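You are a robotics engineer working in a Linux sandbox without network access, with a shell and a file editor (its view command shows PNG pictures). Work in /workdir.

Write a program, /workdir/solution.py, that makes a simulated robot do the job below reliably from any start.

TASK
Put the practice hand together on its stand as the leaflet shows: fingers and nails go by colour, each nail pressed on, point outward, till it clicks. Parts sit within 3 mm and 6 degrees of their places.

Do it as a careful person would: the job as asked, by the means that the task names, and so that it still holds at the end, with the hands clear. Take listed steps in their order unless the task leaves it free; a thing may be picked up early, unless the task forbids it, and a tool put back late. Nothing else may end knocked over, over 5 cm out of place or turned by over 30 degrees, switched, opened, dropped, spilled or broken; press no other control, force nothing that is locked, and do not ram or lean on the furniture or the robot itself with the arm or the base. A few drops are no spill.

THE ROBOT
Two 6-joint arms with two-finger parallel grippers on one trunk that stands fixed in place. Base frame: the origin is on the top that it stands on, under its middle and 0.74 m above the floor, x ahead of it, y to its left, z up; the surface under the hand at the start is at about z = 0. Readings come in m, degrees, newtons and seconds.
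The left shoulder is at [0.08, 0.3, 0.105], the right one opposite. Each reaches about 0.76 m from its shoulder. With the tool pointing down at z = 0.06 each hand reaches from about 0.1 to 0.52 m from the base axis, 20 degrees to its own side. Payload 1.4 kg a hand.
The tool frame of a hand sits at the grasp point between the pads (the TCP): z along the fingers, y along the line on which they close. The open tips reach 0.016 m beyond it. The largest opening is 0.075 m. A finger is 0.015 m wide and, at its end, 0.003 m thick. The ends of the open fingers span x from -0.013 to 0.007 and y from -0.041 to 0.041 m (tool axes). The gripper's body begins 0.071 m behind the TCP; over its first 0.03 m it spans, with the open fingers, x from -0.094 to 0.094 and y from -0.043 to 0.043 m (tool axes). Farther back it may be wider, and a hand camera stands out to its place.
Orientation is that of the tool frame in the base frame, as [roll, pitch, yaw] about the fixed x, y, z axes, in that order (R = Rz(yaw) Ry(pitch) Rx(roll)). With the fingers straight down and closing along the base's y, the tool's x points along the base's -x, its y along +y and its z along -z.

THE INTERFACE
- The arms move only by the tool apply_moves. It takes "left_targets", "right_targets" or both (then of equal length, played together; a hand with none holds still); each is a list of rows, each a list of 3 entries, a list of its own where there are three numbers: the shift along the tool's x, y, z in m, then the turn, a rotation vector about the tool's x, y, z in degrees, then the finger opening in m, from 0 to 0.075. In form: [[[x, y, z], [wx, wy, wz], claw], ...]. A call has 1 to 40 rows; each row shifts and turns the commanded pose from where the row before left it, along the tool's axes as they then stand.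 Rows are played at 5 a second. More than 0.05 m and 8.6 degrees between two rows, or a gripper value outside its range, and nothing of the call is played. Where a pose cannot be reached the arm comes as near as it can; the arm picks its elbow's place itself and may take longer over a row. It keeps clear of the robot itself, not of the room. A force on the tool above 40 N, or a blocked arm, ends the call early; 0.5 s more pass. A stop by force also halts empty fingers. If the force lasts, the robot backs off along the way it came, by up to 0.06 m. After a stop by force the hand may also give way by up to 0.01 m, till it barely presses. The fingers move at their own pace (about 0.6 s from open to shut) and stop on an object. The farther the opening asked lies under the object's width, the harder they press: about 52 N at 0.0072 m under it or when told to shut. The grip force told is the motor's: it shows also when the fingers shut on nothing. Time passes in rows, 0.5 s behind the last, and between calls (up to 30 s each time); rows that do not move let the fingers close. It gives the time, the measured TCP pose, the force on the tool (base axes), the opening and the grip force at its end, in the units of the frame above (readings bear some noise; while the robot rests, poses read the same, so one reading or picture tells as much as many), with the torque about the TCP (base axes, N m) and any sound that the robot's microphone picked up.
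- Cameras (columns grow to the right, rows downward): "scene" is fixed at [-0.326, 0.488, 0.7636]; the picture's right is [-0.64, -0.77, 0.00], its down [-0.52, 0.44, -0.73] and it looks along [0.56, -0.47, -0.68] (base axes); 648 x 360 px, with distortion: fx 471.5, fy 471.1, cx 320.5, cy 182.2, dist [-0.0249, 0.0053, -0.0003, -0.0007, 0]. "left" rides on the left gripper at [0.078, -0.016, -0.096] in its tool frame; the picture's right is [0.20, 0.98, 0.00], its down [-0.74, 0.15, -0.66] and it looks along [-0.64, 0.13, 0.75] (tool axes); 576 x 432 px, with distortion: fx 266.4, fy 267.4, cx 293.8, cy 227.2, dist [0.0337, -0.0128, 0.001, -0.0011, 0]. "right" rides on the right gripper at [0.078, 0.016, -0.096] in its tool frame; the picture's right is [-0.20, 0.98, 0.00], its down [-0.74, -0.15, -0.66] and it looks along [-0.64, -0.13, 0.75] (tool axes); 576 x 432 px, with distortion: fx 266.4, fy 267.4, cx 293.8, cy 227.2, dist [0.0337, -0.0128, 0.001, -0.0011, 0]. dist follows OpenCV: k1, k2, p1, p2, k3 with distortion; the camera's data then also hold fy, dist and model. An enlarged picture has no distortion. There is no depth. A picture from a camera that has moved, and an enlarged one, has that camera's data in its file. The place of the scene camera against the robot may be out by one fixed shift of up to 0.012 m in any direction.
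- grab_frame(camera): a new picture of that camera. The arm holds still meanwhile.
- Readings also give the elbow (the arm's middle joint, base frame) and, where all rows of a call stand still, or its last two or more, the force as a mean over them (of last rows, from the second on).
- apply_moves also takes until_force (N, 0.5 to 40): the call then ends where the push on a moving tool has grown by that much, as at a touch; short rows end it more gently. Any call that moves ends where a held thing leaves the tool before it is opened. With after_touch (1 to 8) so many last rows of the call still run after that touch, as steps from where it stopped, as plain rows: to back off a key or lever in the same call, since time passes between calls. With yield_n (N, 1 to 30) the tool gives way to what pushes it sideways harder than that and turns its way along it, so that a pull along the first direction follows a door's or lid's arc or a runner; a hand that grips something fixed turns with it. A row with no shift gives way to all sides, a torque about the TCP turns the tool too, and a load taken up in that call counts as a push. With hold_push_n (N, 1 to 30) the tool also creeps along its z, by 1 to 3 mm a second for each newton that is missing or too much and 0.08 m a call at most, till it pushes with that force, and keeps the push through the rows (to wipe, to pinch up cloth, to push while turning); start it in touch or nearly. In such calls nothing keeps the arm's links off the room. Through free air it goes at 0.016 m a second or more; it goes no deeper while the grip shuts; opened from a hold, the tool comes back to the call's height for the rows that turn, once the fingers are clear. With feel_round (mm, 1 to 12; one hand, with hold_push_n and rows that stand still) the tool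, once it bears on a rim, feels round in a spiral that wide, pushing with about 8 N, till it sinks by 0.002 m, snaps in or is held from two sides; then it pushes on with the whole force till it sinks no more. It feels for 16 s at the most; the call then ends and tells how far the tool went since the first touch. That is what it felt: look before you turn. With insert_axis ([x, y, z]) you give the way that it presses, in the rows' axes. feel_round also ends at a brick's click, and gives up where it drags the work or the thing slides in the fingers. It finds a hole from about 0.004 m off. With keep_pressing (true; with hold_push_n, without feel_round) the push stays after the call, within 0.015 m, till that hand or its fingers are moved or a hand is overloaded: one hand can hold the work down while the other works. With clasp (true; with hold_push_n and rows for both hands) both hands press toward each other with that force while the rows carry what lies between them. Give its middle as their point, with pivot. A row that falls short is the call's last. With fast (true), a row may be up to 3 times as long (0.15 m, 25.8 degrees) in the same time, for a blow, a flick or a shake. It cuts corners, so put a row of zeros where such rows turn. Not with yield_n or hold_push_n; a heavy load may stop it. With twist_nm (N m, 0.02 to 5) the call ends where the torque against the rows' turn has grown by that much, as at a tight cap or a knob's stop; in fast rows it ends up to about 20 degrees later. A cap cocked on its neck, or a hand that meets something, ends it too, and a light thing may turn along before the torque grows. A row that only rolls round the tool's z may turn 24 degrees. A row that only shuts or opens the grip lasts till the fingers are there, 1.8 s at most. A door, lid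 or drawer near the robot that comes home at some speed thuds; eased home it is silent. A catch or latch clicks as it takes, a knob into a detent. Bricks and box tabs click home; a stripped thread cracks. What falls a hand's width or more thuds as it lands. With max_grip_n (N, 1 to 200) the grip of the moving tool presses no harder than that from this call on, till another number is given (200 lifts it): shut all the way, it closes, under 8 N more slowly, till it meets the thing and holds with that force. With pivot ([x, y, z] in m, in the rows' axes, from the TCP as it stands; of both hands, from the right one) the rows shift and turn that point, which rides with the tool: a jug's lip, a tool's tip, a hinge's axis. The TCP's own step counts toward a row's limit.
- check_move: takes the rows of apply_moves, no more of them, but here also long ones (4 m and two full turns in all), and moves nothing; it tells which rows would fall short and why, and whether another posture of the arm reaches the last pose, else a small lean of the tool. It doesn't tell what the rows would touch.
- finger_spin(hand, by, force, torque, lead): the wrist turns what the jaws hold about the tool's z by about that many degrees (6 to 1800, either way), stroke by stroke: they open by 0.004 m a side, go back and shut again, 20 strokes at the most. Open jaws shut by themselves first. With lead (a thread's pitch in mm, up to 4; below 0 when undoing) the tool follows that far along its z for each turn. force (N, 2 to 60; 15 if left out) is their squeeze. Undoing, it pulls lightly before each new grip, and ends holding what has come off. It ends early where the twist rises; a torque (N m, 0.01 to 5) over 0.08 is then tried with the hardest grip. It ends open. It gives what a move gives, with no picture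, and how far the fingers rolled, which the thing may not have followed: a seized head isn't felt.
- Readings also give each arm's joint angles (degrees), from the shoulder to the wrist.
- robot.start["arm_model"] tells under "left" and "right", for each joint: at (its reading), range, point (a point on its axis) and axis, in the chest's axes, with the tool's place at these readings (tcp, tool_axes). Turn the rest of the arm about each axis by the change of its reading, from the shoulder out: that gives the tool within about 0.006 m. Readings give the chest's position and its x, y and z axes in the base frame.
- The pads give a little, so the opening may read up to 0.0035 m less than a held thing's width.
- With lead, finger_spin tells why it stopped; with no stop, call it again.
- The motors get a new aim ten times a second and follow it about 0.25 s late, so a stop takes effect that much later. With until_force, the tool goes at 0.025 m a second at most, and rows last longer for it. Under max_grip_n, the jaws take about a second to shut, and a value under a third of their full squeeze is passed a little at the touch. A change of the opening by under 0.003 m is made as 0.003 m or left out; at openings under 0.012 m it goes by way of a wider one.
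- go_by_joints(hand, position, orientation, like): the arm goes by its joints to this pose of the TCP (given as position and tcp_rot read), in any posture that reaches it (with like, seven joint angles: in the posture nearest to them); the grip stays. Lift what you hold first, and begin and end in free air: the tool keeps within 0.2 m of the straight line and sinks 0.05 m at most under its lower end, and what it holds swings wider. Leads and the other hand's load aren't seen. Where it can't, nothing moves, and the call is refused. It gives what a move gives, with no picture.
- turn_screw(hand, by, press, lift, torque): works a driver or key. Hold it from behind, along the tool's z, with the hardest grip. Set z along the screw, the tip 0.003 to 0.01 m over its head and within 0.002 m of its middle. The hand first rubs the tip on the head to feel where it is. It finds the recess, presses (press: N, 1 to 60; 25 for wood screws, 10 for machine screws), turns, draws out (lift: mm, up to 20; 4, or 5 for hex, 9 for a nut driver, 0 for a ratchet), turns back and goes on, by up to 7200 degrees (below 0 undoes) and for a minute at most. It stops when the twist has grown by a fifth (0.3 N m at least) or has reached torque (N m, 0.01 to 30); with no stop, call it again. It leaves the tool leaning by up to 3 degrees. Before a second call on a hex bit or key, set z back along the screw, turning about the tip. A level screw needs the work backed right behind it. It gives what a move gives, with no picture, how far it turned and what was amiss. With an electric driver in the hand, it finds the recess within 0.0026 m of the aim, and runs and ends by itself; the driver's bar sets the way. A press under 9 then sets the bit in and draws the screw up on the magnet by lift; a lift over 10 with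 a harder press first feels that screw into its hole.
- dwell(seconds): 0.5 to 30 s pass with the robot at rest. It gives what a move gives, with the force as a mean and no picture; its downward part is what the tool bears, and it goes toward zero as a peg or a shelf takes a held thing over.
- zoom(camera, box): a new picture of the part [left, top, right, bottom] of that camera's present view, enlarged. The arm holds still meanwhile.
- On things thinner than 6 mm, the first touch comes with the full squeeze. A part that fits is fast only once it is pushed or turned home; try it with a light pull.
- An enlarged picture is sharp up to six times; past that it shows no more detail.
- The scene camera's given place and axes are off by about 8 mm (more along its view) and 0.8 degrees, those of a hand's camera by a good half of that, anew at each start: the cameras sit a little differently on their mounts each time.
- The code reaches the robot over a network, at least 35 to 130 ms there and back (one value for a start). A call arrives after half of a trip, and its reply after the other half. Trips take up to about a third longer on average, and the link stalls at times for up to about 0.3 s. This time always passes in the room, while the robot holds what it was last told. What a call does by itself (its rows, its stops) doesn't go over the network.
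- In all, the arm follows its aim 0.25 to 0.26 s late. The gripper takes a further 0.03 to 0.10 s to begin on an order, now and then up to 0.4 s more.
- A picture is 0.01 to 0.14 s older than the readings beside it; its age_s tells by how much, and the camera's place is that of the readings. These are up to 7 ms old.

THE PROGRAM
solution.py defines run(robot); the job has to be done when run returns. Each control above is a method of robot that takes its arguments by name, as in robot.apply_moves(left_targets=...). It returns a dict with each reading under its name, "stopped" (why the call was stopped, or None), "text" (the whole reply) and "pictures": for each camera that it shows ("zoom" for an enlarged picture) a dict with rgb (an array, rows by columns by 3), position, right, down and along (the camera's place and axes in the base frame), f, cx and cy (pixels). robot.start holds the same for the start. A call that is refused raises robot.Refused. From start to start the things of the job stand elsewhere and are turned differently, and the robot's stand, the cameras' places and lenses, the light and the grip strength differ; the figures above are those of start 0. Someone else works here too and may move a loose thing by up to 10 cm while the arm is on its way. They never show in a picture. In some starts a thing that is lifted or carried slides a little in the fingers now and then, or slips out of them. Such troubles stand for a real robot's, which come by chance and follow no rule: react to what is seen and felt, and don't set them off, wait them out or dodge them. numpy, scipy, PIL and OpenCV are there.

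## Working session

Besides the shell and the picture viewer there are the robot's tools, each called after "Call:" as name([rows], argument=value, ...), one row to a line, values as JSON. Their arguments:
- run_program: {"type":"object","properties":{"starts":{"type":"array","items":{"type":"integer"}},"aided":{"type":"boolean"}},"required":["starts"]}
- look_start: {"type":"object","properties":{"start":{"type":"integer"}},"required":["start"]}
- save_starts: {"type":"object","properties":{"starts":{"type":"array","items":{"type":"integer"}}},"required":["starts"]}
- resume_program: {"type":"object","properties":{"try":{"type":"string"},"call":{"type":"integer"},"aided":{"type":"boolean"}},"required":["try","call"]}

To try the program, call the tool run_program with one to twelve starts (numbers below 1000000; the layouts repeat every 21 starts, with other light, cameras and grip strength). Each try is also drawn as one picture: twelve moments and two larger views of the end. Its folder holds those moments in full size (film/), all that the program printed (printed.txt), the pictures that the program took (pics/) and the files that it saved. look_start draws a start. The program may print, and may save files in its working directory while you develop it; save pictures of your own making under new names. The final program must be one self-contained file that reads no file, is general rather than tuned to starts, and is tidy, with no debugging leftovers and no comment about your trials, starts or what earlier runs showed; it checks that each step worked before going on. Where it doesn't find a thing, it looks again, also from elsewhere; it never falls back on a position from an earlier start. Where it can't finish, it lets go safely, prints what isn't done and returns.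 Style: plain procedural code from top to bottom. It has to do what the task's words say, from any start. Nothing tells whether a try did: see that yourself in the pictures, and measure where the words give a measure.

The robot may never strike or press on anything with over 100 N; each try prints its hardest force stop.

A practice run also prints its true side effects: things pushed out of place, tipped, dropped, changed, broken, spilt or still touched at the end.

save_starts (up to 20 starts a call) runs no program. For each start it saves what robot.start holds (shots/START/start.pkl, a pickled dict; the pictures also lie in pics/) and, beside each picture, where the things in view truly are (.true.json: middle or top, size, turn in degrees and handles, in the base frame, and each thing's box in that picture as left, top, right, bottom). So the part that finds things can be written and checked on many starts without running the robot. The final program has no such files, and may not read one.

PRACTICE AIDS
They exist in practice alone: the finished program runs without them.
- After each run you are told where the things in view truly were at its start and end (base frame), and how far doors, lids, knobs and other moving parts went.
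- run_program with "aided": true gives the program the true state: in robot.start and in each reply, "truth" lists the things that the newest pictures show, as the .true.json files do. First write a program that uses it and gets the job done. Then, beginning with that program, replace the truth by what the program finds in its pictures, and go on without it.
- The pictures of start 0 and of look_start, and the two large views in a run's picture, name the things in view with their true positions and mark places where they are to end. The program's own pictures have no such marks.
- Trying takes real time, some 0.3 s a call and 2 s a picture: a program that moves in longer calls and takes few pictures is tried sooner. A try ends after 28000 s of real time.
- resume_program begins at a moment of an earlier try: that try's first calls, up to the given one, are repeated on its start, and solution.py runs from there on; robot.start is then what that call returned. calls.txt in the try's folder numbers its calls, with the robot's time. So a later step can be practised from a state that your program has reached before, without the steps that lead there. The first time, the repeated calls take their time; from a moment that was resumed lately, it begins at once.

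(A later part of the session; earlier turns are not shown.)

```bash
cd /workdir && ls && cmp solution.py release_7.py && echo same && wc -l src/*.py && cat sol_dev.py && cat release.py
```

```text
__pycache__
ba1.py
ba2.py
ba3.py
ba4.py
ba5.py
ba6.py
ba7.py
ba8.py
build.py
cal1.py
cal2.py
col1.py
core.py
dev.py
e.py
e061.txt
e065.txt
e1.py
e2.py
ed.py
ends.py
ex.py
f1.py
f2.py
g1.py
g2.py
g3.py
g4.py
g5.py
g6.py
g7.py
g8.py
hl1.py
hx.py
k1.py
k2.py
k3.py
k4.py
k5.py
k6.py
kin.py
lab.py
lf1.py
lf2.py
lf3.py
lf4.py
lg.sh
ls2.py
ls_truth.py
m_fing.py
m_nail.py
m_nail2.py
m_palm.py
m_palm2.py
m_stand.py
mock.py
mont.py
n1.py
n2.py
n3.py
n4.py
n5.py
n6.py
n7.py
o1.py
o10.py
o11.py
o12.py
o2.py
o3.py
o4.py
o5.py
o6.py
o7.py
o8.py
o9.py
off.py
p1.py
p2.py
p3.py
p4.py
p5.py
p6.py
p7.py
p8.py
p9.py
pics
pr1.py
pre.sh
q1.py
q10.py
q11.py
q12.py
q13.py
q14.py
q15.py
q16.py
q17.py
q18.py
q19.py
q2.py
q20.py
q21.py
q22.py
q23.py
q24.py
q25.py
q26.py
q27.py
q28.py
q29.py
q3.py
q30.py
q31.py
q32.py
q33.py
q34.py
q35.py
q36.py
q4.py
q5.py
q6.py
q7.py
q8.py
q9.py
r2.py
r_fing.py
refine.py
release.py
release_1.py
release_2.py
release_3.py
release_4.py
release_5.py
release_6.py
release_7.py
rp1.py
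runs
shots
sl.sh
sol_chain.py
sol_dev.py
sol_far.py
sol_keep.py
sol_nails.py
sol_palm.py
sol_res.py
sol_roll.py
sol_truth.py
solution.py
src
src_033
src_037
src_040
src_041
src_042
src_049
src_052
src_057
src_059
src_060
src_061
src_064
src_065
src_old1
src_old2
src_old3
st.sh
start0
sv1.py
t1.py
t10.py
t11.py
t2.py
t3.py
t4.py
t5.py
t6.py
t7.py
t8.py
t9.py
v
same
   137 src/10_geometry.py
   222 src/20_shapes.py
   115 src/30_arm.py
   125 src/40_filter.py
   286 src/50_seeing.py
   222 src/60_moving.py
   199 src/70_room.py
   131 src/74_spotting.py
   398 src/75_finding.py
   154 src/80_planning.py
   351 src/85_handling.py
   207 src/86_helping.py
    55 src/90_job.py
   191 src/95_run.py
  2793 total
import sys; sys.path.insert(0,'/workdir')
import hx,traceback
def run(robot):
    try:hx.run(hx.Spy(robot))
    except Exception:hx.say('EXC',traceback.format_exc()[-1200:])
    hx.dump();hx.say('END calls',hx.H.calls,'cpu',hx.time.process_time())
import glob,re,sys,subprocess
s=''.join(open(f).read() for f in sorted(glob.glob('/workdir/src/*.py'))).rstrip()+'\n'
s='\n'.join(l for l in s.split('\n') if not re.match(r'\s*(say\(|show\(|H\.|checkpoint\()',l))
s=s.replace('except job.robot.Refused as refusal:','except job.robot.Refused:')
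assert not re.search(r'\b(say|show|tr|toff|euler|mmdeg|checkpoint)\(',s), re.findall(r'.*\b(?:say|show|tr|toff|euler|mmdeg|checkpoint)\(.*',s)
compile(s,'x','exec')
open('/workdir/solution.py','w').write(s)
print(len(s.split('\n')),'lines',len(s),'bytes')
```

```bash
cd /workdir && ls -d src_* && diff -ru src_065 src | head -400
```

```text
src_033
src_037
src_040
src_041
src_042
src_049
src_052
src_057
src_059
src_060
src_061
src_064
src_065
src_old1
src_old2
src_old3
diff -ru src_065/20_shapes.py src/20_shapes.py
--- src_065/20_shapes.py	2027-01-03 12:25:30.056568623 +0000
+++ src/20_shapes.py	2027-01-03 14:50:35.830759913 +0000
@@ -82,7 +82,7 @@
 
 def holder_shape():
     plate = box((-110, 110), (-22, 22), (0, HOLDER_TOP))
-    places = [(x, TAB_MIDDLE, 0) for x in range(-88, 89, 44)]
+    places = [(x, TAB_MIDDLE, 0) for x in range(-92, 93, 46)]
     posts = [box((-4.5, 4.5), (-7.5, 7.5), (HOLDER_TOP, POST_TOP)) + place for place in places]
     slots = [mark(box((-1.95, 1.95), (-4.75, 4.75), (POST_TOP,)) + place, "dark", 10, 0.5) for place in places]
     return shape([plate] + posts, [mark(plate, "bright", 80, 0.6)] + slots,
diff -ru src_065/50_seeing.py src/50_seeing.py
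--- src_065/50_seeing.py	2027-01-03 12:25:30.056743833 +0000
+++ src/50_seeing.py	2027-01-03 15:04:02.053539618 +0000
@@ -135,11 +135,15 @@
             shows &= ~hides(faces, eye, points + unit(eye - points) * MM, -0.5 * MM)
     seen = carry(pose, points)
     shows &= within(view, project(view, seen), 4) & (seen[:, Z] > 0.03)
-    return Record(points=points[shows], normals=normals[shows], tones=tones[shows], noise=noise[shows])
+    return Record(points=points[shows], normals=normals[shows], tones=tones[shows], noise=noise[shows],
+                  glossy=body.kind == "nail" and body.hand is not None)
 
 
 def find_edges(view, pixels, line, reach):
-    """For each outline point, how far along its normal the best fitting edge lies, and its strength."""
+    """For each outline point, how far along its normal the best fitting edge lies, and its strength.
+
+    A glossy rim mirrors the room, so there an edge of any tone counts for something.
+    """
     stride = max(0.5, reach.max() / 24)
     offsets = np.arange(-reach.max() - 2 * stride, reach.max() + 2.5 * stride, stride)
     across = pixels[:, None] + offsets[:, None] * line.normals[:, None]
@@ -148,7 +152,7 @@
     inner, outer, offsets = profiles[:, :-4], profiles[:, 4:], offsets[2:-2]
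     ratio = np.log((inner + 0.04) / (outer + 0.04))
     match = (unit(ratio) * line.tones[:, None]).sum(-1)
-    match = np.where(line.tones.any(-1)[:, None], np.clip(3 * match - 0.2, 0, 1), 1)
+    match = np.where(line.tones.any(-1)[:, None], np.clip(3 * match - 0.2, 0.3 * line.glossy, 1), 1)
     strength = length(np.sqrt(inner + 0.02) - np.sqrt(outer + 0.02)) * match
     favoured = strength * np.exp(-0.7 * (offsets / reach[:, None]) ** 2) * (np.abs(offsets) <= reach[:, None])
     best = np.clip(favoured.argmax(1), 1, len(offsets) - 2)
@@ -252,11 +256,15 @@
     return outline(job, view, body, inverse(view.pose) @ place_of(body))
 
 
-def look_at(job, camera, body, **limits):
-    """Take a picture of those marks of a body that should show, and learn from it if they do."""
+def close_up(job, camera, body):
+    """A picture of those marks of a body that should show."""
     marks = marks_in_view(job, camera, body).points
     points = carry(place_of(body), marks) if len(marks) >= 12 else corners_of(body)
-    return observe(job, view_of(job, camera, points, 5 * MM + 3 * doubt_of(job, camera, body)), body, **limits)
+    return view_of(job, camera, points, 5 * MM + 3 * doubt_of(job, camera, body))
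+
+
+def look_at(job, camera, body, **limits):
+    return observe(job, close_up(job, camera, body), body, **limits)
 
 
 def calibrate_camera(job, arm):
diff -ru src_065/80_planning.py src/80_planning.py
--- src_065/80_planning.py	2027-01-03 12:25:30.057016683 +0000
+++ src/80_planning.py	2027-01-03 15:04:02.055873500 +0000
@@ -50,6 +50,13 @@
     return Record(tools=tools[fits], costs=costs[fits])
 
 
+def setbacks_near(arm, tools):
+    """How many setbacks an arm has had in the present step at about these tool poses."""
+    differences = [tools - failure for failure in arm.failures]
+    return sum(np.exp(-(length(each[..., :3, 3]) / 0.03) ** 2 - (each[..., :3, :3] ** 2).sum((-2, -1)) / 0.2)
+               for each in differences)
+
+
 def strain(room, arm, body, tools, reserve=0.0, shut=False):
     """What it costs an arm to work on a part at tool poses: endless where it is out of reach or blocked.
 
@@ -63,8 +70,7 @@
         gaps[:, index] = clearance(room, arm, q[0, index], 0.0 if shut else opening) + reserve / DEG * MM
     costs = np.exp(-np.abs(spare) / (3 * DEG)) + 0.5 * np.exp(-np.abs(gaps[0]) / (1.5 * MM)) + (gaps[1] < 0)
     costs += 0.3 * ((np.arcsin(flat[:, Z, X]) - 8 * DEG) / (40 * DEG)) ** 4
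-    setbacks = sum(np.exp(-(length(flat[:, :3, 3] - failure[:3, 3]) / 0.03) ** 2 - ((flat - failure)[:, :3, :3] ** 2).sum((1, 2)) / 0.2)
-                   for failure in arm.failures)
+    setbacks = setbacks_near(arm, flat)
     costs += setbacks * np.maximum(setbacks, 1)
     return np.where(gaps[0] > 0, costs, np.inf).reshape(tools.shape[:-2])
 
diff -ru src_065/85_handling.py src/85_handling.py
--- src_065/85_handling.py	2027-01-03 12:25:30.056927043 +0000
+++ src/85_handling.py	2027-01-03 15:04:02.054810749 +0000
@@ -2,6 +2,9 @@
 
 # ---------------------------------------------------------------- handling
 
+USUAL_SLIDE = spread(0.8, 0.05, 0.8, 0.6, 3, 0.3)
+
+
 def reaches(arm, tool):
     return joint_room(readings_for(arm, tool)) > -JOINT_RESERVE / 2
 
@@ -40,12 +43,29 @@
         raise Setback(f"the {body.name} is not where it was")
 
 
+def follow_swing(job, view, nail):
+    """A held nail may have swung farther than one fit reaches. Where it fits a view clearly better so, take it to lie so."""
+    held, known, fits = nail.pose, job.covariance, []
+    for swing, slide in ((0, 0), (0, 4), (-10, 2), (10, 2), (-20, 2), (20, 2)):
+        nail.pose, job.covariance = shift(*PAD) @ spin(Y, swing * DEG) @ shift(*-PAD) @ held, known.copy()
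+        loosen(job, nail, slide * USUAL_SLIDE, PAD)
+        expected, _, prior = sighting(job, view.camera, nail)
+        fits.append(fit_outline(job, view, nail, expected, prior))
+    best = max((fit for fit in fits if fit and fit.match > 0.7), key=lambda fit: fit.quality, default=None)
+    swung = best and best.quality > 0.09 + (fits[0].quality if fits[0] else 0)
+    nail.pose, job.covariance = view.camera.pose @ best.pose if swung else held, known
+    say('SWUNG', mmdeg(step_between(held, nail.pose)), tr(nail)) if swung else None
+
+
 def check_load(job, arm):
     """Measure how a part lies in the jaws, where it may have slid or swung. If that fails, it is to be put down."""
     body = arm.load
-    for slide in (1, 4):
-        loosen(job, body, slide * spread(0.8, 0.05, 0.8, 0.6, 3, 0.3), PAD)
-        if look_at(job, arm.camera, body, least_match=0.45 + 0.06 * slide):
+    for slide, least_match in ((1, 0.58 if body.kind == "nail" else 0.51), (4, 0.69)):
+        loosen(job, body, slide * USUAL_SLIDE, PAD)
+        view = close_up(job, arm.camera, body)
+        if body.kind == "nail":
+            follow_swing(job, view, body)
+        if observe(job, view, body, least_match):
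             return True
     arm.misses += 50
     return False
diff -ru src_065/86_helping.py src/86_helping.py
--- src_065/86_helping.py	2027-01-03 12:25:30.057122923 +0000
+++ src/86_helping.py	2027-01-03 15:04:02.056925801 +0000
@@ -116,7 +116,7 @@
 
 
 def best_pinch(job, room, arm, body):
-    """Search every site for its best pinch, by keeping the better ones of many and varying them."""
+    """Search every site for its best pinch, by keeping the better ones of many and varying them. Failed ones rank lower."""
     sites, widths, limits = (each[:, None] for each in pinch_sites(body))
     low, high = np.array([(-10 * MM, -6 * MM, -0.8, -0.8, -np.pi, 7 * MM), (10 * MM, 6 * MM, 0.8, 0.8, np.pi, 16 * MM)])
     trials = job.random.uniform(low, high, (len(sites), 1500, 6))
@@ -126,11 +126,12 @@
         openings = np.minimum(widths / np.cos(slants) + spare, WIDE_OPEN)
         tools = sites @ shift(along, 0, up) @ spin(Z, turns) @ spin(X, leans) @ spin(Y, tilts + np.pi) @ shift(*-PAD)
         merits = pinch_merits(room, arm, body, tools, widths, openings, slants, limits)
-        kept = np.take_along_axis(trials, np.argsort(-merits)[:, :12, None], 1)
+        ranks = merits - 1.5 * np.tanh(setbacks_near(arm, body.pose @ tools) / 3)
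+        kept = np.take_along_axis(trials, np.argsort(-ranks)[:, :12, None], 1)
         steps = job.random.normal(0, share, (len(sites), 240, 6)) * np.minimum(high - low, 1.2)
         trials = np.hstack([kept, np.clip(np.repeat(kept, 20, 1) + steps, low, high)])
-    best = np.unravel_index(merits.argmax(), merits.shape)
-    return Record(arm=arm, merit=merits[best], site=sites[best[0], 0], grasp=tools[best], opening=openings[best])
+    best = np.unravel_index(ranks.argmax(), ranks.shape)
+    return Record(arm=arm, merit=merits[best], rank=ranks[best], site=sites[best[0], 0], grasp=tools[best], opening=openings[best])
 
 
 def slide_for(job, room, body):
@@ -184,7 +185,7 @@
 
 def pinch(job, plan, body):
     """Pick up a part that no usual grasp reaches by any piece of it, just to put it down elsewhere."""
-    best = max((best_pinch(job, plan.room, arm, body) for arm in job.arms), key=lambda each: each.merit)
+    best = max((best_pinch(job, plan.room, arm, body) for arm in job.arms), key=lambda each: each.rank)
     say('pinch', best.arm.side, 'merit %.1f opening %.0f' % (best.merit, best.opening * 1000), euler(best.grasp), carry(best.grasp, [PAD]) * 1000)
     doubtful = best.merit < 1.2 + len(best.arm.failures) / 2
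     slide = slide_for(job, plan.room, body) if body is job.palm and doubtful else None
```

```bash
cd /workdir && cat hx.py && cat mock.py | head -60 && cat st.sh pre.sh
```

```text
"dev harness: the program's source plus logging"
import glob,os,sys,time,pickle
SRC=os.environ.get('SRC','/workdir/src')
exec(compile(''.join(open(f).read() for f in sorted(glob.glob(SRC+'/*.py'))),'/workdir/v/all.py','exec'),globals())
np.set_printoptions(precision=1,suppress=True,linewidth=200)
H=Record(ratio=0,misses=[],calls=0,n=0,truth={},t=0,log=None,save=True,views=[],quiet=False,force=6,pull=2)
def say(*a):
    if H.log is None:H.log=open('log.txt','w')
    print('[%.0f]'%H.t,*a,file=H.log,flush=True)
def gap_to_shape(b,p):return gap_to_solids(b.shape.solids,p)
def mmdeg(v):return np.r_[v[:3]/MM,v[3:]/DEG]
class Spy:
    def __init__(s,r):s.r=r;s.start=r.start;s.Refused=r.Refused;s.note(r.start)
    def note(s,r):
        for o in r.get('truth') or []:H.truth[o['name']]=o
        H.t=r.get('t',H.t);return r
    def __getattr__(s,k):
        def f(**kw):
            H.calls+=1;r=s.note(getattr(s.r,k)(**kw))
            if r.get('stopped'):say('STOPPED',r['stopped'])
            for l in r['text'].split('\n'):
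                if not l.startswith(('left_','right_','t:','chest','left joints allow','right joints allow')) and k not in('zoom','grab_frame') and l.strip() and l!=r.get('stopped'):say('TEXT',l[:200])
            return r
        return f
def overlay(job,view,body,pose,col=(0,255,255),im=None):
    if im is None:im=np.ascontiguousarray((255*view.image[:,:,::-1]**.75).astype(np.uint8))
    line=outline(job,view,body,pose)
    for u in project(view,carry(pose,line.points)):cv2.circle(im,tuple(int(round(x*8)) for x in u),9,col,-1,cv2.LINE_AA,3)
    return im
_fit=fit_outline
def fit_outline(job,view,body,expected,prior,start=None):
    f=_fit(job,view,body,expected,prior,start)
    if H.quiet:return f
    H.n+=1
    if f:say('fit',H.n,view.camera.name,body.name,'m%.2f n%d s%.1f'%(f.match,f.count,f.surprise),mmdeg(step_between(view.pose@expected,view.pose@f.pose)))
    else:say('fit',H.n,view.camera.name,body.name,None)
    if H.save:
        im=overlay(job,view,body,expected,(255,0,0))
        if f:overlay(job,view,body,f.pose,im=im)
        cv2.imwrite('f%03d.jpg'%H.n,im)
        if f and H.save==2:pickle.dump(dict(image=(view.image*255+.5).astype(np.uint8),focal=view.focal,centre=view.centre,size=view.size,pose=view.pose,name=body.name,rel=f.pose,match=f.match,held=body.hand is not None),open('f%03d.pkl'%H.n,'wb'))
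    return f
def snap(job,camera,points=None,margin=.02):
    v=take_view(job,camera) if points is None else view_of(job,camera,np.array(points),margin);H.n+=1
    cv2.imwrite('f%03d.jpg'%H.n,(255*v.image[:,:,::-1]**.75).astype(np.uint8));say('snap',H.n);return v
def tname(b):return {'stand':'hand stand','holder':'tip holder','palm':'practice palm','leaflet':'leaflet'}.get(b.kind) or b.colour+(' almond nail' if b.kind=='nail' else ' ball thumb' if b.colour=='red' else ' ball finger')
def tpose(b):
    o=H.truth[tname(b)];T=shift(*o['centre'])@spin(Z,o['yaw']*DEG)
    if b.kind=='nail':return T@(spin(X,-o['tilt']*DEG) if o['tilt']<35 else spin(Y,o['tilt']*DEG))
    T=T@shift(z=-o['size'][2]/2)
    if b.kind=='palm':return T@shift(.0072,.0029)
    if b.kind=='finger':return T@shift(0,-o['size'][1]/2+.0064)
    return T
def tdiff(b):return mmdeg(step_between(tpose(b),place_of(b)))

def jump(job,arm,T):
    q=readings_for(arm,T);assert joint_room(q)>-.05,q/DEG
    return follow(job,arm,sweep(arm,arm.q,q))
def _pack(v,job):
    if isinstance(v,Record):
        for i,a in enumerate(job.arms):
            if v is a:return ('@arm',i)
        for i,b in enumerate(job.bodies):
            if v is b:return ('@body',i)
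        return ('@rec',{k:_pack(x,job) for k,x in vars(v).items() if not callable(x)})
    if isinstance(v,list):return [_pack(x,job) for x in v]
    if isinstance(v,dict):return {k:_pack(x,job) for k,x in v.items() if k not in('pictures','arm_model')}
    return v
def _unpack(v,job):
    if isinstance(v,tuple) and len(v)==2 and isinstance(v[0],str) and v[0][:1]=='@':
        return job.arms[v[1]] if v[0]=='@arm' else job.bodies[v[1]] if v[0]=='@body' else Record(**_unpack(v[1],job))
    if isinstance(v,list):return [_unpack(x,job) for x in v]
    if isinstance(v,dict):return {k:_unpack(x,job) for k,x in v.items()}
    return v
def checkpoint(job):
    np.save('misses.npy',np.array(H.misses))
    d=lambda r,skip:{k:_pack(v,job) for k,v in vars(r).items() if k not in skip}
    pickle.dump(dict(job=d(job,('robot','bodies','arms')),arms=[d(a,()) for a in job.arms],bodies=[d(b,('shape',)) for b in job.bodies],truth=H.truth,n=H.n),open('ck%d.pkl'%H.calls,'wb'));say('CHECKPOINT',H.calls)
def restore(robot,path):
    s=pickle.load(open('/workdir/runs/'+path,'rb'))
    job=new_job(Record(start=pickle.load(open('/workdir/shots/0/start.pkl','rb'))));job.robot=robot and Spy(robot)
    for r,d in zip([job]+job.arms+job.bodies,[s['job']]+s['arms']+s['bodies']):vars(r).update(_unpack(d,job))
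    map_free_space(job)
    H.truth=s['truth'];H.n=s['n'];H.calls=int(path.split('ck')[-1][:-4]);return job
def hull_table(job):
    pts=[corners_of(b) for b in job.parts+[job.stand,job.holder] if b.pose is not None]+[np.array([[.06,.4,0],[.06,-.4,0],[0,0,0]])]
    r,c=cells_of(np.vstack(pts),FINE);m=np.zeros(map_points(FINE).shape[:2],np.uint8)
    cv2.fillConvexPoly(m,cv2.convexHull(np.c_[c,r].astype(np.int32)),1);job.table=cv2.dilate(m,disc(25)[1])>0;job.known[:]=True
    if job.palm.pose[0,3]>.65:P=map_points(FINE);job.table=(P[...,1]<.36)&(P[...,1]>-.42)&(P[...,0]>0)
def tr(b):
    if tname(b) not in H.truth:return ''
    o=H.truth[tname(b)];return 'T %s yaw %d tilt %d'%(np.array(o['centre'])*1000,o['yaw'],o['tilt'])
def euler(P):return np.r_[P[:3,3]/MM,Rotation.from_matrix(P[:3,:3]).as_euler('ZXY',degrees=True)]
def toff(b):
    if b.parent is None or tname(b) not in H.truth or tname(b.parent) not in H.truth:return ''
    o=H.truth[tname(b)];S=tpose(b.parent)@b.seat;P=tpose(b)
    return 'TRUE off %s tilt %d'%(mmdeg(step_between(np.eye(4),inverse(S)@P))[[0,1,2,5]],o['tilt'])
H.obs=[];_learn=learn;_note=note_joints
def learn(job,camera,body,seen,information):
    a=camera.hand
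    if a is not None and camera.kind=='camera':H.obs.append(dict(side=a.side,q=a.q.copy(),play=a.play,ways=getattr(a,'ways',np.zeros(6)).copy(),name=body.name,kind=body.kind,seen=seen,info=information,held=body.hand is not None,n=H.n,t=H.t,load=a.load and a.load.name,
        true=tpose(body) if body.kind!='jaws' and tname(body) in H.truth else None,nominal=camera.nominal,mount=camera.pose.copy(),aim=a.aim.copy()))
    _learn(job,camera,body,seen,information)
def note_joints(job,arm,path):
    w=getattr(arm,'ways',np.zeros(6));b=arm.q
    for q in np.atleast_2d(path):w=np.clip(w+(q-b)/(.15*DEG),-1,1);b=q
    arm.ways=w;_note(job,arm,path)
def dump():pickle.dump(H.obs,open('obs.pkl','wb'))
_survey=survey
def survey(job,view):
    q=H.quiet;H.quiet=True;_survey(job,view);H.quiet=q;H.n+=1
    im=np.ascontiguousarray((255*view.image[:,:,::-1]**.75).astype(np.uint8))
    for b in job.things:
        if b.pose is not None:overlay(job,view,b,inverse(view.pose)@place_of(b),(0,255,255) if b.likeness else (0,0,255),im)
    cv2.imwrite('f%03d.jpg'%H.n,im)
    say('survey',H.n,view.camera.name,' '.join('--' if b.pose is None else '%d'%length(tdiff(b)[:2]) if tname(b) in H.truth else '?' for b in job.things))
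_fv=fit_views
def fit_views(*a):
    q=H.quiet;H.quiet=True;r=_fv(*a);H.quiet=q;return r
def show(job,view,body,guess):
    if H.save:H.n+=1;cv2.imwrite('f%03d.jpg'%H.n,overlay(job,view,body,inverse(view.pose)@guess.pose));say('guessed',H.n,guess.fit and 'm%.2f n%d'%(guess.fit.match,guess.fit.count))
_print=print
def print(*a,**k):
    if k.get('file') is not None or H.log is None:_print(*a,**k)
def startup(robot):
    job=new_job(Spy(robot))
    for arm in job.arms:persist(job,wake,arm,3)
    persist(job,take_stock,job.things,2)
    for arm in job.arms:persist(job,learn_arm,arm,2)
    checkpoint(job);return job
def keep_view(view,body,name):
    pickle.dump(dict(image=(view.image*255+.5).astype(np.uint8),focal=view.focal,centre=view.centre,size=view.size,pose=view.pose,cam=view.camera.name,gains=view.camera.gains,brightness=view.camera.brightness,name=body.name,guess=body.pose,truth=H.truth.get(tname(body))),open(name,'wb'))
if 'follow_swing' in globals():
    _fs=follow_swing
    def follow_swing(*a):
        q=H.quiet;H.quiet=True;_fs(*a);H.quiet=q
"a kinematic stand-in for the robot, with perfect sight: smoke tests only"
from hx import *
import hx,off
_press=press;hx.FRICTION_BAND=np.full(6,1e-6);hx.USUAL_LEAD=np.zeros(6)
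class Mock:
    class Refused(Exception):pass
    def __init__(s,n):
        s.w=off.offline(n,False);s.start=dict(s.w.robot.start);s.start['truth']=list(H.truth.values());s.t=0
        s.T={a.side:read_pose(s.start,a.side) for a in s.w.arms};s.open={'left':.075,'right':.075};s.held={};s.heard=''
        s.by={b.name:b for b in s.w.bodies}
        for b in s.w.parts:
            if b.kind=='nail' and 100>H.truth[tname(b)]['tilt']>35:b.pose=shift(*b.pose[:2,3])@spin(Z,heading(b.pose))@NAIL_AT_REST
        hx._fit=s.fit;H.save=False;hx.STIFFNESS=np.full(6,1e9);hx.press=lambda job,arm,spot,forces:(_press(job,arm,spot,forces)[0] or max(forces)>10,np.zeros(3))
    def arm(s,side):return s.w.arms[side=='right']
    def reply(s):
        r=dict(stopped=None,text='',t=s.t,heard=s.heard);s.heard=''
        for k,T in s.T.items():
            r[k+'_position']=T[:3,3];r[k+'_tcp_rot']=Rotation.from_matrix(T[:3,:3]).as_euler('xyz',degrees=True);r[k+'_opening']=s.open[k];r[k+'_joint angles']=[0]*7
        for b in s.w.parts:
            o=H.truth[tname(b)];c=b.pose
            if b.kind!='nail':c=c@inverse(inverse(shift(*o['centre'])@spin(Z,o['yaw']*DEG))@tpose(b))
            o['centre']=list(c[:3,3]);o['yaw']=heading(c)/DEG
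        return r
    def apply_moves(s,**kw):
        for side in s.T:
            rows=kw.get(side+'_targets',[]);assert len(rows)<=40,len(rows);a=s.arm(side)
            for d,w,g in rows:
                assert length(np.array(d))<=.05 and length(np.array(w))<=8.6 and 0<=g<=.075
                old=tool_pose(a);s.T[side]=s.T[side]@nudged(np.eye(4),np.r_[d,np.array(w)*DEG]);a.q=joints_for(a.base,s.T[side]);s.t+=.2
                assert np.isfinite(a.q).all();T=tool_pose(a)
                if side in s.held:
                    b,rel=s.held[side];b.pose=T@rel
                    if g>s.open[side]:
                        del s.held[side]
                        if s.held:s.open[side]=g;continue
                        e=step_between(b.parent.pose@b.seat,b.pose)
                        if length(e[:2])<.004:b.pose=b.parent.pose@b.seat;s.heard='snap'*(b.kind=='nail')
                        else:b.pose=shift(*b.pose[:2,3])@spin(Z,heading(b.pose))@rests_of(b)[0]
                    else:continue
                p=carry(T,[PAD])
                if g<.002 and s.open[side]>.009 and s.open[side]<.07:
                    b=min(s.w.parts,key=lambda b:gap_to_shape(b,carry(inverse(b.pose),p))[0])
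                    if gap_to_shape(b,carry(inverse(b.pose),p))[0]<.005:
                        s.held[side]=(b,inverse(T)@b.pose);s.open[side]=.002 if b.kind=='nail' and s.held[side][1][2,2]>0 else HANDLING[b.kind].width;continue
                if g<.002:
                    for b in s.w.parts:
                        if gap_to_shape(b,carry(inverse(b.pose)@old,[TIP]))[0]<.005:b.pose=shift(*(carry(T,[TIP])-carry(old,[TIP]))[0,:2])@b.pose
                s.open[side]=g
        return s.reply()
    def go_by_joints(s,hand,position,orientation,like):
        s.T[hand]=frame(Rotation.from_euler('xyz',orientation,degrees=True).as_matrix(),position);return s.reply()
    def zoom(s,camera,box):
        c=s.by[camera];P=c.nominal if camera=='scene' else s.T[camera]@c.nominal;k=c.size[0]/(box[2]-box[0]);r=s.reply()
        r['pictures']={'zoom':dict(rgb=np.zeros((int(c.size[1]),int(c.size[0]),3),np.uint8),position=P[:3,3],right=P[:3,0],down=P[:3,1],along=P[:3,2],f=c.focal*k,cx=(c.centre[0]-box[0])*k,cy=(c.centre[1]-box[1])*k)}
        return r
    def fit(s,job,view,body,expected,prior,start=None):
        pose=inverse(place_of(s.by[view.camera.name]))@place_of(s.by[body.name]);n=len(outline(job,view,body,pose).points)
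        if n<12:return None
        e=step_between(expected,pose)
        return Record(pose=pose,seen=pose,information=np.diag(1/spread(.2,.2,.5,.5,.5,.5)**2),surprise=min(np.sqrt(e@np.linalg.solve(prior,e)),3),match=1,middle=pose[:3,3],count=n,quality=1-length(e[3:]))
#!/bin/bash
# st.sh run : setbacks and outcome per start
for d in runs/$1_start*; do echo "== ${d##*start} $(grep -a 'END calls' $d/log.txt | cut -c1-30)"; grep -a "SETBACK\|FAILED\|EXC" $d/log.txt | sed 's/^\[[0-9]*\] //; s/ TRUE.*//; s/SETBACK //; s/the //g' | cut -c1-60 | sort | uniq -c | sort -rn | awk '{$1=$1; printf "%s; ", $0}'; echo; grep -a "review.*nail" $d/log.txt | grep -a TRUE | awk '{c=$3; t[c]=$NF} END{for(k in t)printf "%s t%s ",k,t[k]; print ""}'; done
#!/bin/bash
# pre.sh run start from to [width]
grep -av "guessed\|renewed\|glimpse\|survey\| force \|stops so\|CHECK\|peek${6:+\|$6}" runs/$1_start$2/log.txt | awk -F'[][]' -v a=$3 -v b=$4 '$2>=a && $2<=b' | sed 's/seated False clicked False//; s/advance \([a-z ]*\) \[.*\] *T/adv T/; s/  */ /g; s/\[ /[/g; s/ \]/]/g; s/\(\.[0-9][0-9]\)[0-9]*/\1/g; s/\(fit [0-9]*\) [a-z]* \([a-z ]* m[^ ]* n[^ ]* s[^ ]*\).*/\1 \2/; s/; the commanded.*//; s/STOPPED stopped in//' | cut -c1-${5:-120} | uniq
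```

```bash
cd /workdir && cat src/85_handling.py
```

```text
# ---------------------------------------------------------------- handling

USUAL_SLIDE = spread(0.8, 0.05, 0.8, 0.6, 3, 0.3)


def reaches(arm, tool):
    return joint_room(readings_for(arm, tool)) > -JOINT_RESERVE / 2


def above(arm, tool, height):
    """A pose straight above a tool pose, or one drawn back from there where the arm cannot reach that."""
    ways = [raised(tool @ shift(z=-share * height), (1 - 0.7 * share) * height) for share in (0, 0.35, 0.7, 1)]
    return next((way for way in ways if reaches(arm, way)), tool)


def come_over(job, arm, body, tool):
    """Travel to above a tool pose for a part."""
    park(job, other_arm(job, arm))
    arm.tried = tool
    low = above(arm, tool, HANDLING[body.kind].rise)
    travel(job, arm, path_through(arm, [above(arm, low, 0.025)])[0])


def rise(job, arm, height):
    """Lift the tool straight, or by shoulder and elbow where a joint's limit forbids that."""
    tools = line_between(tool_pose(arm), above(arm, tool_pose(arm), height), 0.008)
    path = readings_for(arm, tools)
    if len(path) < 2 or joint_room(path).min() < -JOINT_RESERVE:
        slopes = point_slopes(arm, TIP)[Z] * (0, 1, 1, 0, 0, 0)
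        path = np.linspace(arm.q, np.clip(arm.q + height * slopes / (slopes @ slopes), JOINT_LOW, JOINT_HIGH), 6)[1:]
    follow(job, arm, path)


def expect(job, arm, body):
    """Look at a thing that the next move depends on, if it should show."""
    if len(marks_in_view(job, arm.camera, body).points) < 12 or look_at(job, arm.camera, body):
        return
    loosen(job, body, spread(4, 4, 1, 1, 1, 2))
    if not look_at(job, arm.camera, body, least_match=0.7):
        body.seen = False
        raise Setback(f"the {body.name} is not where it was")


def follow_swing(job, view, nail):
    """A held nail may have swung farther than one fit reaches. Where it fits a view clearly better so, take it to lie so."""
    held, known, fits = nail.pose, job.covariance, []
    for swing, slide in ((0, 0), (0, 4), (-10, 2), (10, 2), (-20, 2), (20, 2)):
        nail.pose, job.covariance = shift(*PAD) @ spin(Y, swing * DEG) @ shift(*-PAD) @ held, known.copy()
        loosen(job, nail, slide * USUAL_SLIDE, PAD)
        expected, _, prior = sighting(job, view.camera, nail)
        fits.append(fit_outline(job, view, nail, expected, prior))
    best = max((fit for fit in fits if fit and fit.match > 0.7), key=lambda fit: fit.quality, default=None)
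    swung = best and best.quality > 0.09 + (fits[0].quality if fits[0] else 0)
    nail.pose, job.covariance = view.camera.pose @ best.pose if swung else held, known
    say('SWUNG', mmdeg(step_between(held, nail.pose)), tr(nail)) if swung else None


def check_load(job, arm):
    """Measure how a part lies in the jaws, where it may have slid or swung. If that fails, it is to be put down."""
    body = arm.load
    for slide, least_match in ((1, 0.58 if body.kind == "nail" else 0.51), (4, 0.69)):
        loosen(job, body, slide * USUAL_SLIDE, PAD)
        view = close_up(job, arm.camera, body)
        if body.kind == "nail":
            follow_swing(job, view, body)
        if observe(job, view, body, least_match):
            return True
    arm.misses += 50
    return False


def shut_on(job, arm, body, least, most, squeeze):
    """Shut the jaws on a part, and see that they stop within a range of openings."""
    arm.gape = arm.grip
    set_opening(job, arm, 0.0, squeeze)
    say('shut', arm.opening * 1000, tr(body))
    if not least < arm.opening < most:
        body.seen = False
        raise Setback(f"the jaws missed the {body.name}")
    arm.width, arm.misses, body.seated, body.clicked = arm.opening, 0, False, False
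    attach(job, body, arm, spread(0.8, 0.5, 0.8, 6, 3, 3))


def square_up(body, site):
    """Take in that the pads have turned and shifted a part until a site of it lies evenly between them."""
    across = (body.pose @ site)[:3, Y]
    turn = np.cross(across, (0, np.sign(across[Y]), 0))
    body.pose = nudged(shift(*PAD), np.r_[0, 0, 0, turn]) @ shift(*-PAD) @ body.pose
    body.pose = shift(y=-(body.pose @ site)[Y, 3]) @ body.pose


def take_hold(job, arm, body, width):
    """Take a part across its middle, where it is about so wide."""
    shut_on(job, arm, body, 0.7 * width - 2 * MM, width + 4 * MM, HANDLING[body.kind].squeeze)
    middle = carry(inverse(body.pose), [PAD])[0] * (0, 1, 0) + middle_of(body) * (0, 0, 1)
    body.pose = shift(y=-carry(body.pose, [middle])[0, Y]) @ body.pose
    if body.kind == "palm":
        square_up(body, shift(*middle) @ spin(Z, np.pi / 2))
        body.shape = palm_shape(arm.opening / MM)


def reach_down(job, arm, body, grasp, opening, short):
    """Bring the jaws by eye to a pose in a part's frame. Over a short last stretch they may touch it."""
    arm.grip, job.handled = opening, job.handled + 1
    come_over(job, arm, body, body.pose @ grasp)
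    expect(job, arm, body)
    glide(job, arm, above(arm, body.pose @ grasp, HANDLING[body.kind].rise))
    look_at(job, arm.camera, body)
    glide(job, arm, raised(body.pose @ grasp, short + MM), 0.006)
    home_in(job, arm, PAD, carry(body.pose @ grasp, [PAD])[0], 0.5 * MM if short or body.kind == "nail" else MM, short)
    if short:
        sink(job, arm, short)


def pick(job, arm, body, grasp, width):
    reach_down(job, arm, body, grasp, opening_for(width), 0)
    take_hold(job, arm, body, width)
    rise(job, arm, HANDLING[body.kind].rise)
    check_load(job, arm)


def let_go(job, arm):
    """Open the jaws, draw the lower one out if it lies under the part, rise and see how the part lies."""
    body = arm.load
    set_opening(job, arm, min(arm.width + (0.02 if body.kind == "palm" else 0.009), arm.gape))
    detach(job, arm, np.zeros(6))
    loosen(job, body, spread(1, 1, 2, 4, 4, 3), spot_at(arm, PAD))
    if abs(tool_pose(arm)[Z, Y]) > 0.55:
        glide(job, arm, tool_pose(arm) @ shift(z=-0.022), 0.004, free=False)
    review(job, arm, body)


def review(job, arm, body):
    """Rise clear of a part that was worked on, and look at it."""
    rise(job, arm, HANDLING[body.kind].rise)
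    set_opening(job, arm, max(arm.grip, 0.05))
    if body.kind == "nail" and length(offset_of(body)[:3]) < 0.02:
        loosen(job, body.parent, spread(0.3, 0.3, 0.1, 0.3, 1, 2))
        lodge(job, body)
        body.parent.seen = look_at(job, arm.camera, body.parent)
    body.seen = look_at(job, arm.camera, body, least_match=0.75 if body.kind == "nail" else 0.55)
    if body.seen:
        body.seated = in_seat(body)
        say('review', body.name, mmdeg(offset_of(body)), toff(body))
        settle(job, body)


def put_down(job, arm, spot):
    """Put the load down at a pose, unless it swings so far on the way that another has to be chosen."""
    body, held = arm.load, arm.load.pose
    come_over(job, arm, body, spot @ inverse(held))
    check_load(job, arm)
    if length(step_between(held, body.pose)[3:]) < 10 * DEG:
        glide(job, arm, raised(spot @ inverse(body.pose), 0.015))
        lower_load(job, arm)


def lower_load(job, arm):
    """Set the load down on whatever lies straight below it."""
    def room_below():
        points = np.vstack([corners_of(arm.load), carry(tool_pose(arm), jaw_points(arm.opening))])
        return (points[:, Z] - heights[cells_of(points, FINE)]).min()

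    heights = survey_room(job).heights
    glide(job, arm, raised(tool_pose(arm), 4 * MM - room_below()), 0.006)
    sink(job, arm, room_below() + MM)
    let_go(job, arm)


def share_in_view(job, arm, q, body):
    """What share of a body's marks, the sharp ones counting most, an arm's camera would see at joint angles."""
    present, arm.q = arm.q, q
    line = marks_in_view(job, arm.camera, body)
    arm.q = present
    return np.sum(line.noise ** -2.0) / sum(part.count * part.noise ** -2 for part in body.shape.marks)


def approach_seat(job, arm, seat):
    """Come over a seat, on the way looking at its parent from a place where the load does not hide it."""
    body = arm.load
    park(job, other_arm(job, arm))
    loosen(job, body.parent, spread(0.7, 0.7, 0, 0, 0, 0.4))
    steps = job.random.uniform(-1, 1, (400, 6)) * spread(110, 110, 20, 15, 15, 20) * np.linspace(0, 1, 400)[:, None] ** 0.6
    q = readings_for(arm, raised(nudged(place_of(body.parent) @ seat @ inverse(body.pose), steps), 0.05))
    usable = joint_room(q) > 0
    usable[usable] = travel_gaps(job, survey_room(job), arm, q[usable])[0] > 0.012
    tried = np.flatnonzero(usable)[::usable.sum() // 50 + 1]
    if len(tried):
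        shares = np.array([share_in_view(job, arm, q[k], body.parent) for k in tried])
        best = tried[np.argmax(np.sqrt(np.minimum(shares, 0.5)) - 2 * length(steps[tried, :3]) - 0.2 * length(steps[tried, 3:]))]
        say('peek', body.name, '%.2f' % shares[0], 'best %.0f' % (1000 * length(steps[best, :3])), '%.2f' % shares[tried == best][0])
        travel(job, arm, q[best])
        expect(job, arm, body.parent)
    come_over(job, arm, body, place_of(body.parent) @ seat @ inverse(body.pose))


def aim_at_seat(job, arm, seat, wary):
    """Bring the held part from above its parent to just over a seat on it, by eye. If wary, the parent has to show."""
    body = arm.load
    handling = HANDLING[body.kind]

    def goal():
        return place_of(body.parent) @ seat

    glide(job, arm, raised(goal() @ inverse(body.pose), handling.rise))
    if not check_load(job, arm):
        raise Setback(f"the {body.name} has shifted in the jaws")
    if wary:
        expect(job, arm, body.parent)
    else:
        look_at(job, arm.camera, body.parent)
    glide(job, arm, raised(goal() @ inverse(body.pose), handling.hover + MM), 0.006)
    for again in (True, False):
        key, drop = carry(body.pose, [handling.key])[0], 3.5 * MM
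        home_in(job, arm, key, carry(raised(goal(), handling.hover - drop), [handling.key])[0], 0.25 * MM, drop)
        if again:
            look_at(job, arm.camera, body.parent)
    return key


def offset_of(body):
    """How far a part is shifted and turned from its seat, in the seat's axes."""
    key = shift(*HANDLING[body.kind].key)
    return step_between(key, inverse(seat_of(body)) @ place_of(body) @ key)


def in_seat(body):
    if body.parent is None or body.parent.pose is None:
        return False
    offset = offset_of(body)
    highest, steepest = 6.5 * MM, 14 * DEG
    if body.kind == "nail":
        # Let go with its tab on the rim, a nail tips onto its point. In the slot it may be wedged as steeply.
        highest, steepest = 4.5 * MM if body.hand else (7.5 - 9 * abs(offset[3])) * MM, 25 * DEG
    return length(offset[:2]) < 4 * MM and offset[Z] < highest and length(offset[3:5] / (steepest, 14 * DEG)) < 1


def caught(body):
    """Whether a finger's ball is so deep in its socket that lifting it could take the palm along."""
    offset = offset_of(body)
    return body.kind == "finger" and length(offset[:2]) < 9 * MM and offset[Z] < 8 * MM and length(offset[3:5]) < 25 * DEG


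def set_in(job, arm, seat):
    """Lower the held palm onto its pins, or the held finger into its socket; where it sticks, try a little aside."""
    body = arm.load
    inward = 0.7 * (body.kind == "finger")
    for retry, (across, along) in enumerate(((0, 0), (0, -1.8), (0, 1.8), (1.8, 0), (-1.8, 0), (0, -3.6))):
        key = aim_at_seat(job, arm, seat @ shift(across * MM, (along - inward) * MM), retry)
        sink(job, arm, 8 * MM)
        glide(job, arm, raised(place_of(body.parent) @ seat @ inverse(body.pose), -MM), 0.003, free=False)
        press(job, arm, key, (3, 6))
        if body.kind == "finger":
            loosen(job, body, spread(1, 0.1, 1, 1, 5, 1), PAD)
            look_at(job, arm.camera, body)
        say('set in', across, along, mmdeg(offset_of(body)), toff(body))
        if offset_of(body)[Z] < 8 * MM:
            let_go(job, arm)
            return
        loosen(job, body.parent, spread(1, 1, 0, 0, 0, 0.5))
        glide(job, arm, raised(place_of(body.parent) @ seat @ inverse(body.pose), HANDLING[body.kind].rise), 0.006, free=False)
    raise Setback(f"the {body.name} did not go in")


def lies_level(job, arm):
    """Whether the held nail, which may have pivoted on the slot's rim, is seen to lie as its seat has it."""
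    return check_load(job, arm) and length(offset_of(arm.load)[3:5]) < 5 * DEG


def press_on(job, arm, seat):
    """Press the held nail's tab into its finger's slot, trying a little to each side if it stands on the rim.

    Pushed hard on the rim, it pivots in the jaws, and it stays as it clicks. So the push grows only while
    the tab sinks and the nail lies level.
    """
    body = arm.load
    for across, along in ((0, 0.5), (0, 1.4), (0, -0.5), (0.9, 0.5), (-0.9, 0.5), (0, 2.2), (0, -1.3)):
        key = aim_at_seat(job, arm, shift(across * MM, along * MM) @ seat, True)
        sink(job, arm, offset_of(body)[Z] - TAB_DEPTH * MM + MM)
        say('before', mmdeg(offset_of(body)), toff(body))
        rim, sunk, body.pressed = max(offset_of(body)[Z], 4.5 * MM), 0.0, True
        on_target = length(offset_of(body)[:2] / MM - (across, along)) < 2
        for force, needed in zip((7, 10, 12.5, 15, 18, 22, 26, 30, 34), (0, 0, 0, 0, 0.9, 0.9, 1.6, 2.3, 2.3)):
            if body.clicked or not on_target or sunk < needed * MM or sunk > 2.3 * MM and not lies_level(job, arm):
                break
            press(job, arm, key, (force / 2, force))
            sunk = max(sunk, rim - offset_of(body)[Z])
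            say('step', force, body.clicked, mmdeg(offset_of(body)), toff(body))
        say('pressed', across, along, body.clicked, mmdeg(offset_of(body)), toff(body))
        if body.clicked or sunk > 2 * MM:
            let_go(job, arm)
            return
        loosen(job, body.parent, spread(0.2, 0.2, 0.1, 0.3, 0.3, 0.5))
    raise Setback(f"the {body.name} did not go in")


def press_home(job, body):
    """Push a nail that stands in its slot down until it clicks, with the shut jaws right over its tab.

    Their end levels the nail where it lies flat along the nail's back; else a corner has to do.
    """
    turns, tilts, leans = combinations((-90, 90), np.arange(-45, 46, 9), np.arange(-32, 33, 4))
    tools = spin(Z, turns * DEG) @ spin(X, leans * DEG) @ DOWN @ spin(Y, tilts * DEG)
    ends = carry(tools, TIP + np.c_[1.1 + 5.5 * np.sign(-tilts), 1.5 * np.sign(-leans), 0 * tilts][:, None] * MM)[:, 0]
    tools = shift(0, TAB_MIDDLE * MM, NAIL_TOP * MM) @ spin(X, -1.5 * DEG) @ shift(*-ends.T) @ tools
    room, costs = survey_room(job, [body]), 3 * (tilts != 0) + (tilts / 30) ** 2 + (leans / 20) ** 2
    costs = [costs + strain(room, arm, body, seat_of(body) @ tools, JOINT_RESERVE / 2, shut=True) for arm in job.arms]
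    arm, tool = cheapest(job, np.array(costs), tools)
    say('press_home', arm.side, euler(tool))
    offset = offset_of(body)
    reach_down(job, arm, body.parent, shift(offset[X], 0, offset[Z] - MM) @ body.seat @ tool, 0.0, 4 * MM)
    body.seen = False
    press(job, arm, TIP, (2, 5, 10, 15, 20, 24, 28, 32, 35), offset[Z] + 2 * MM)
    loosen(job, body, spread(0.5, 0.5, 3, 3, 3, 1) + np.abs(offset))
    review(job, arm, body)


def straighten(job, body):
    """Swivel a finger in its socket until it lies and points the way it should."""
    body.nudges += 1
    grasps, room = grasps_of(body), survey_room(job, family_of(job, body))
    costs = [seat_costs(room, arm, body, grasps.tools, JOINT_RESERVE / 2)[2] + grasps.costs for arm in job.arms]
    arm, grasp = cheapest(job, np.array(costs), grasps.tools)
    reach_down(job, arm, body, grasp, opening_for(HANDLING["finger"].width), 0)
    look_at(job, arm.camera, body.parent)
    take_hold(job, arm, body, HANDLING["finger"].width)
    check_load(job, arm)
    glide(job, arm, seat_of(body) @ inverse(body.pose), 0.003, free=False)
    home_in(job, arm, PAD, carry(seat_of(body) @ inverse(body.pose), [PAD])[0], 0.5 * MM)
    let_go(job, arm)


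def deliver(job, plan, arm):
    """Seat the held part, or else put it down where a better grasp can take it."""
    body = arm.load
    grasp = inverse(body.pose)
    seating = seat_costs(plan.seat_room, arm, body, grasp[None], JOINT_RESERVE / 2)[:, 0]
    spots, resting = ways_down(plan, body)
    resting += strain(plan.room, arm, body, spots @ grasp, JOINT_RESERVE / 2) + 2 * length(spots[:, :3, 3] - place_of(body)[:3, 3])
    say('deliver', euler(grasp), 'seat', seating.min().round(1), 'rest', resting.min().round(1), euler(spots[resting.argmin()])[[0, 1, 4, 5]])
    if not np.isfinite(min(seating.min() + arm.misses, resting.min())):
        lower_load(job, arm)
    elif resting.min() < seating.min() + 2 * arm.misses:
        put_down(job, arm, spots[resting.argmin()])
    else:
        seat = seats_for(body)[0][seating.argmin()]
        arm.misses += 1
        approach_seat(job, arm, seat)
        (press_on if body.kind == "nail" else set_in)(job, arm, seat)
```

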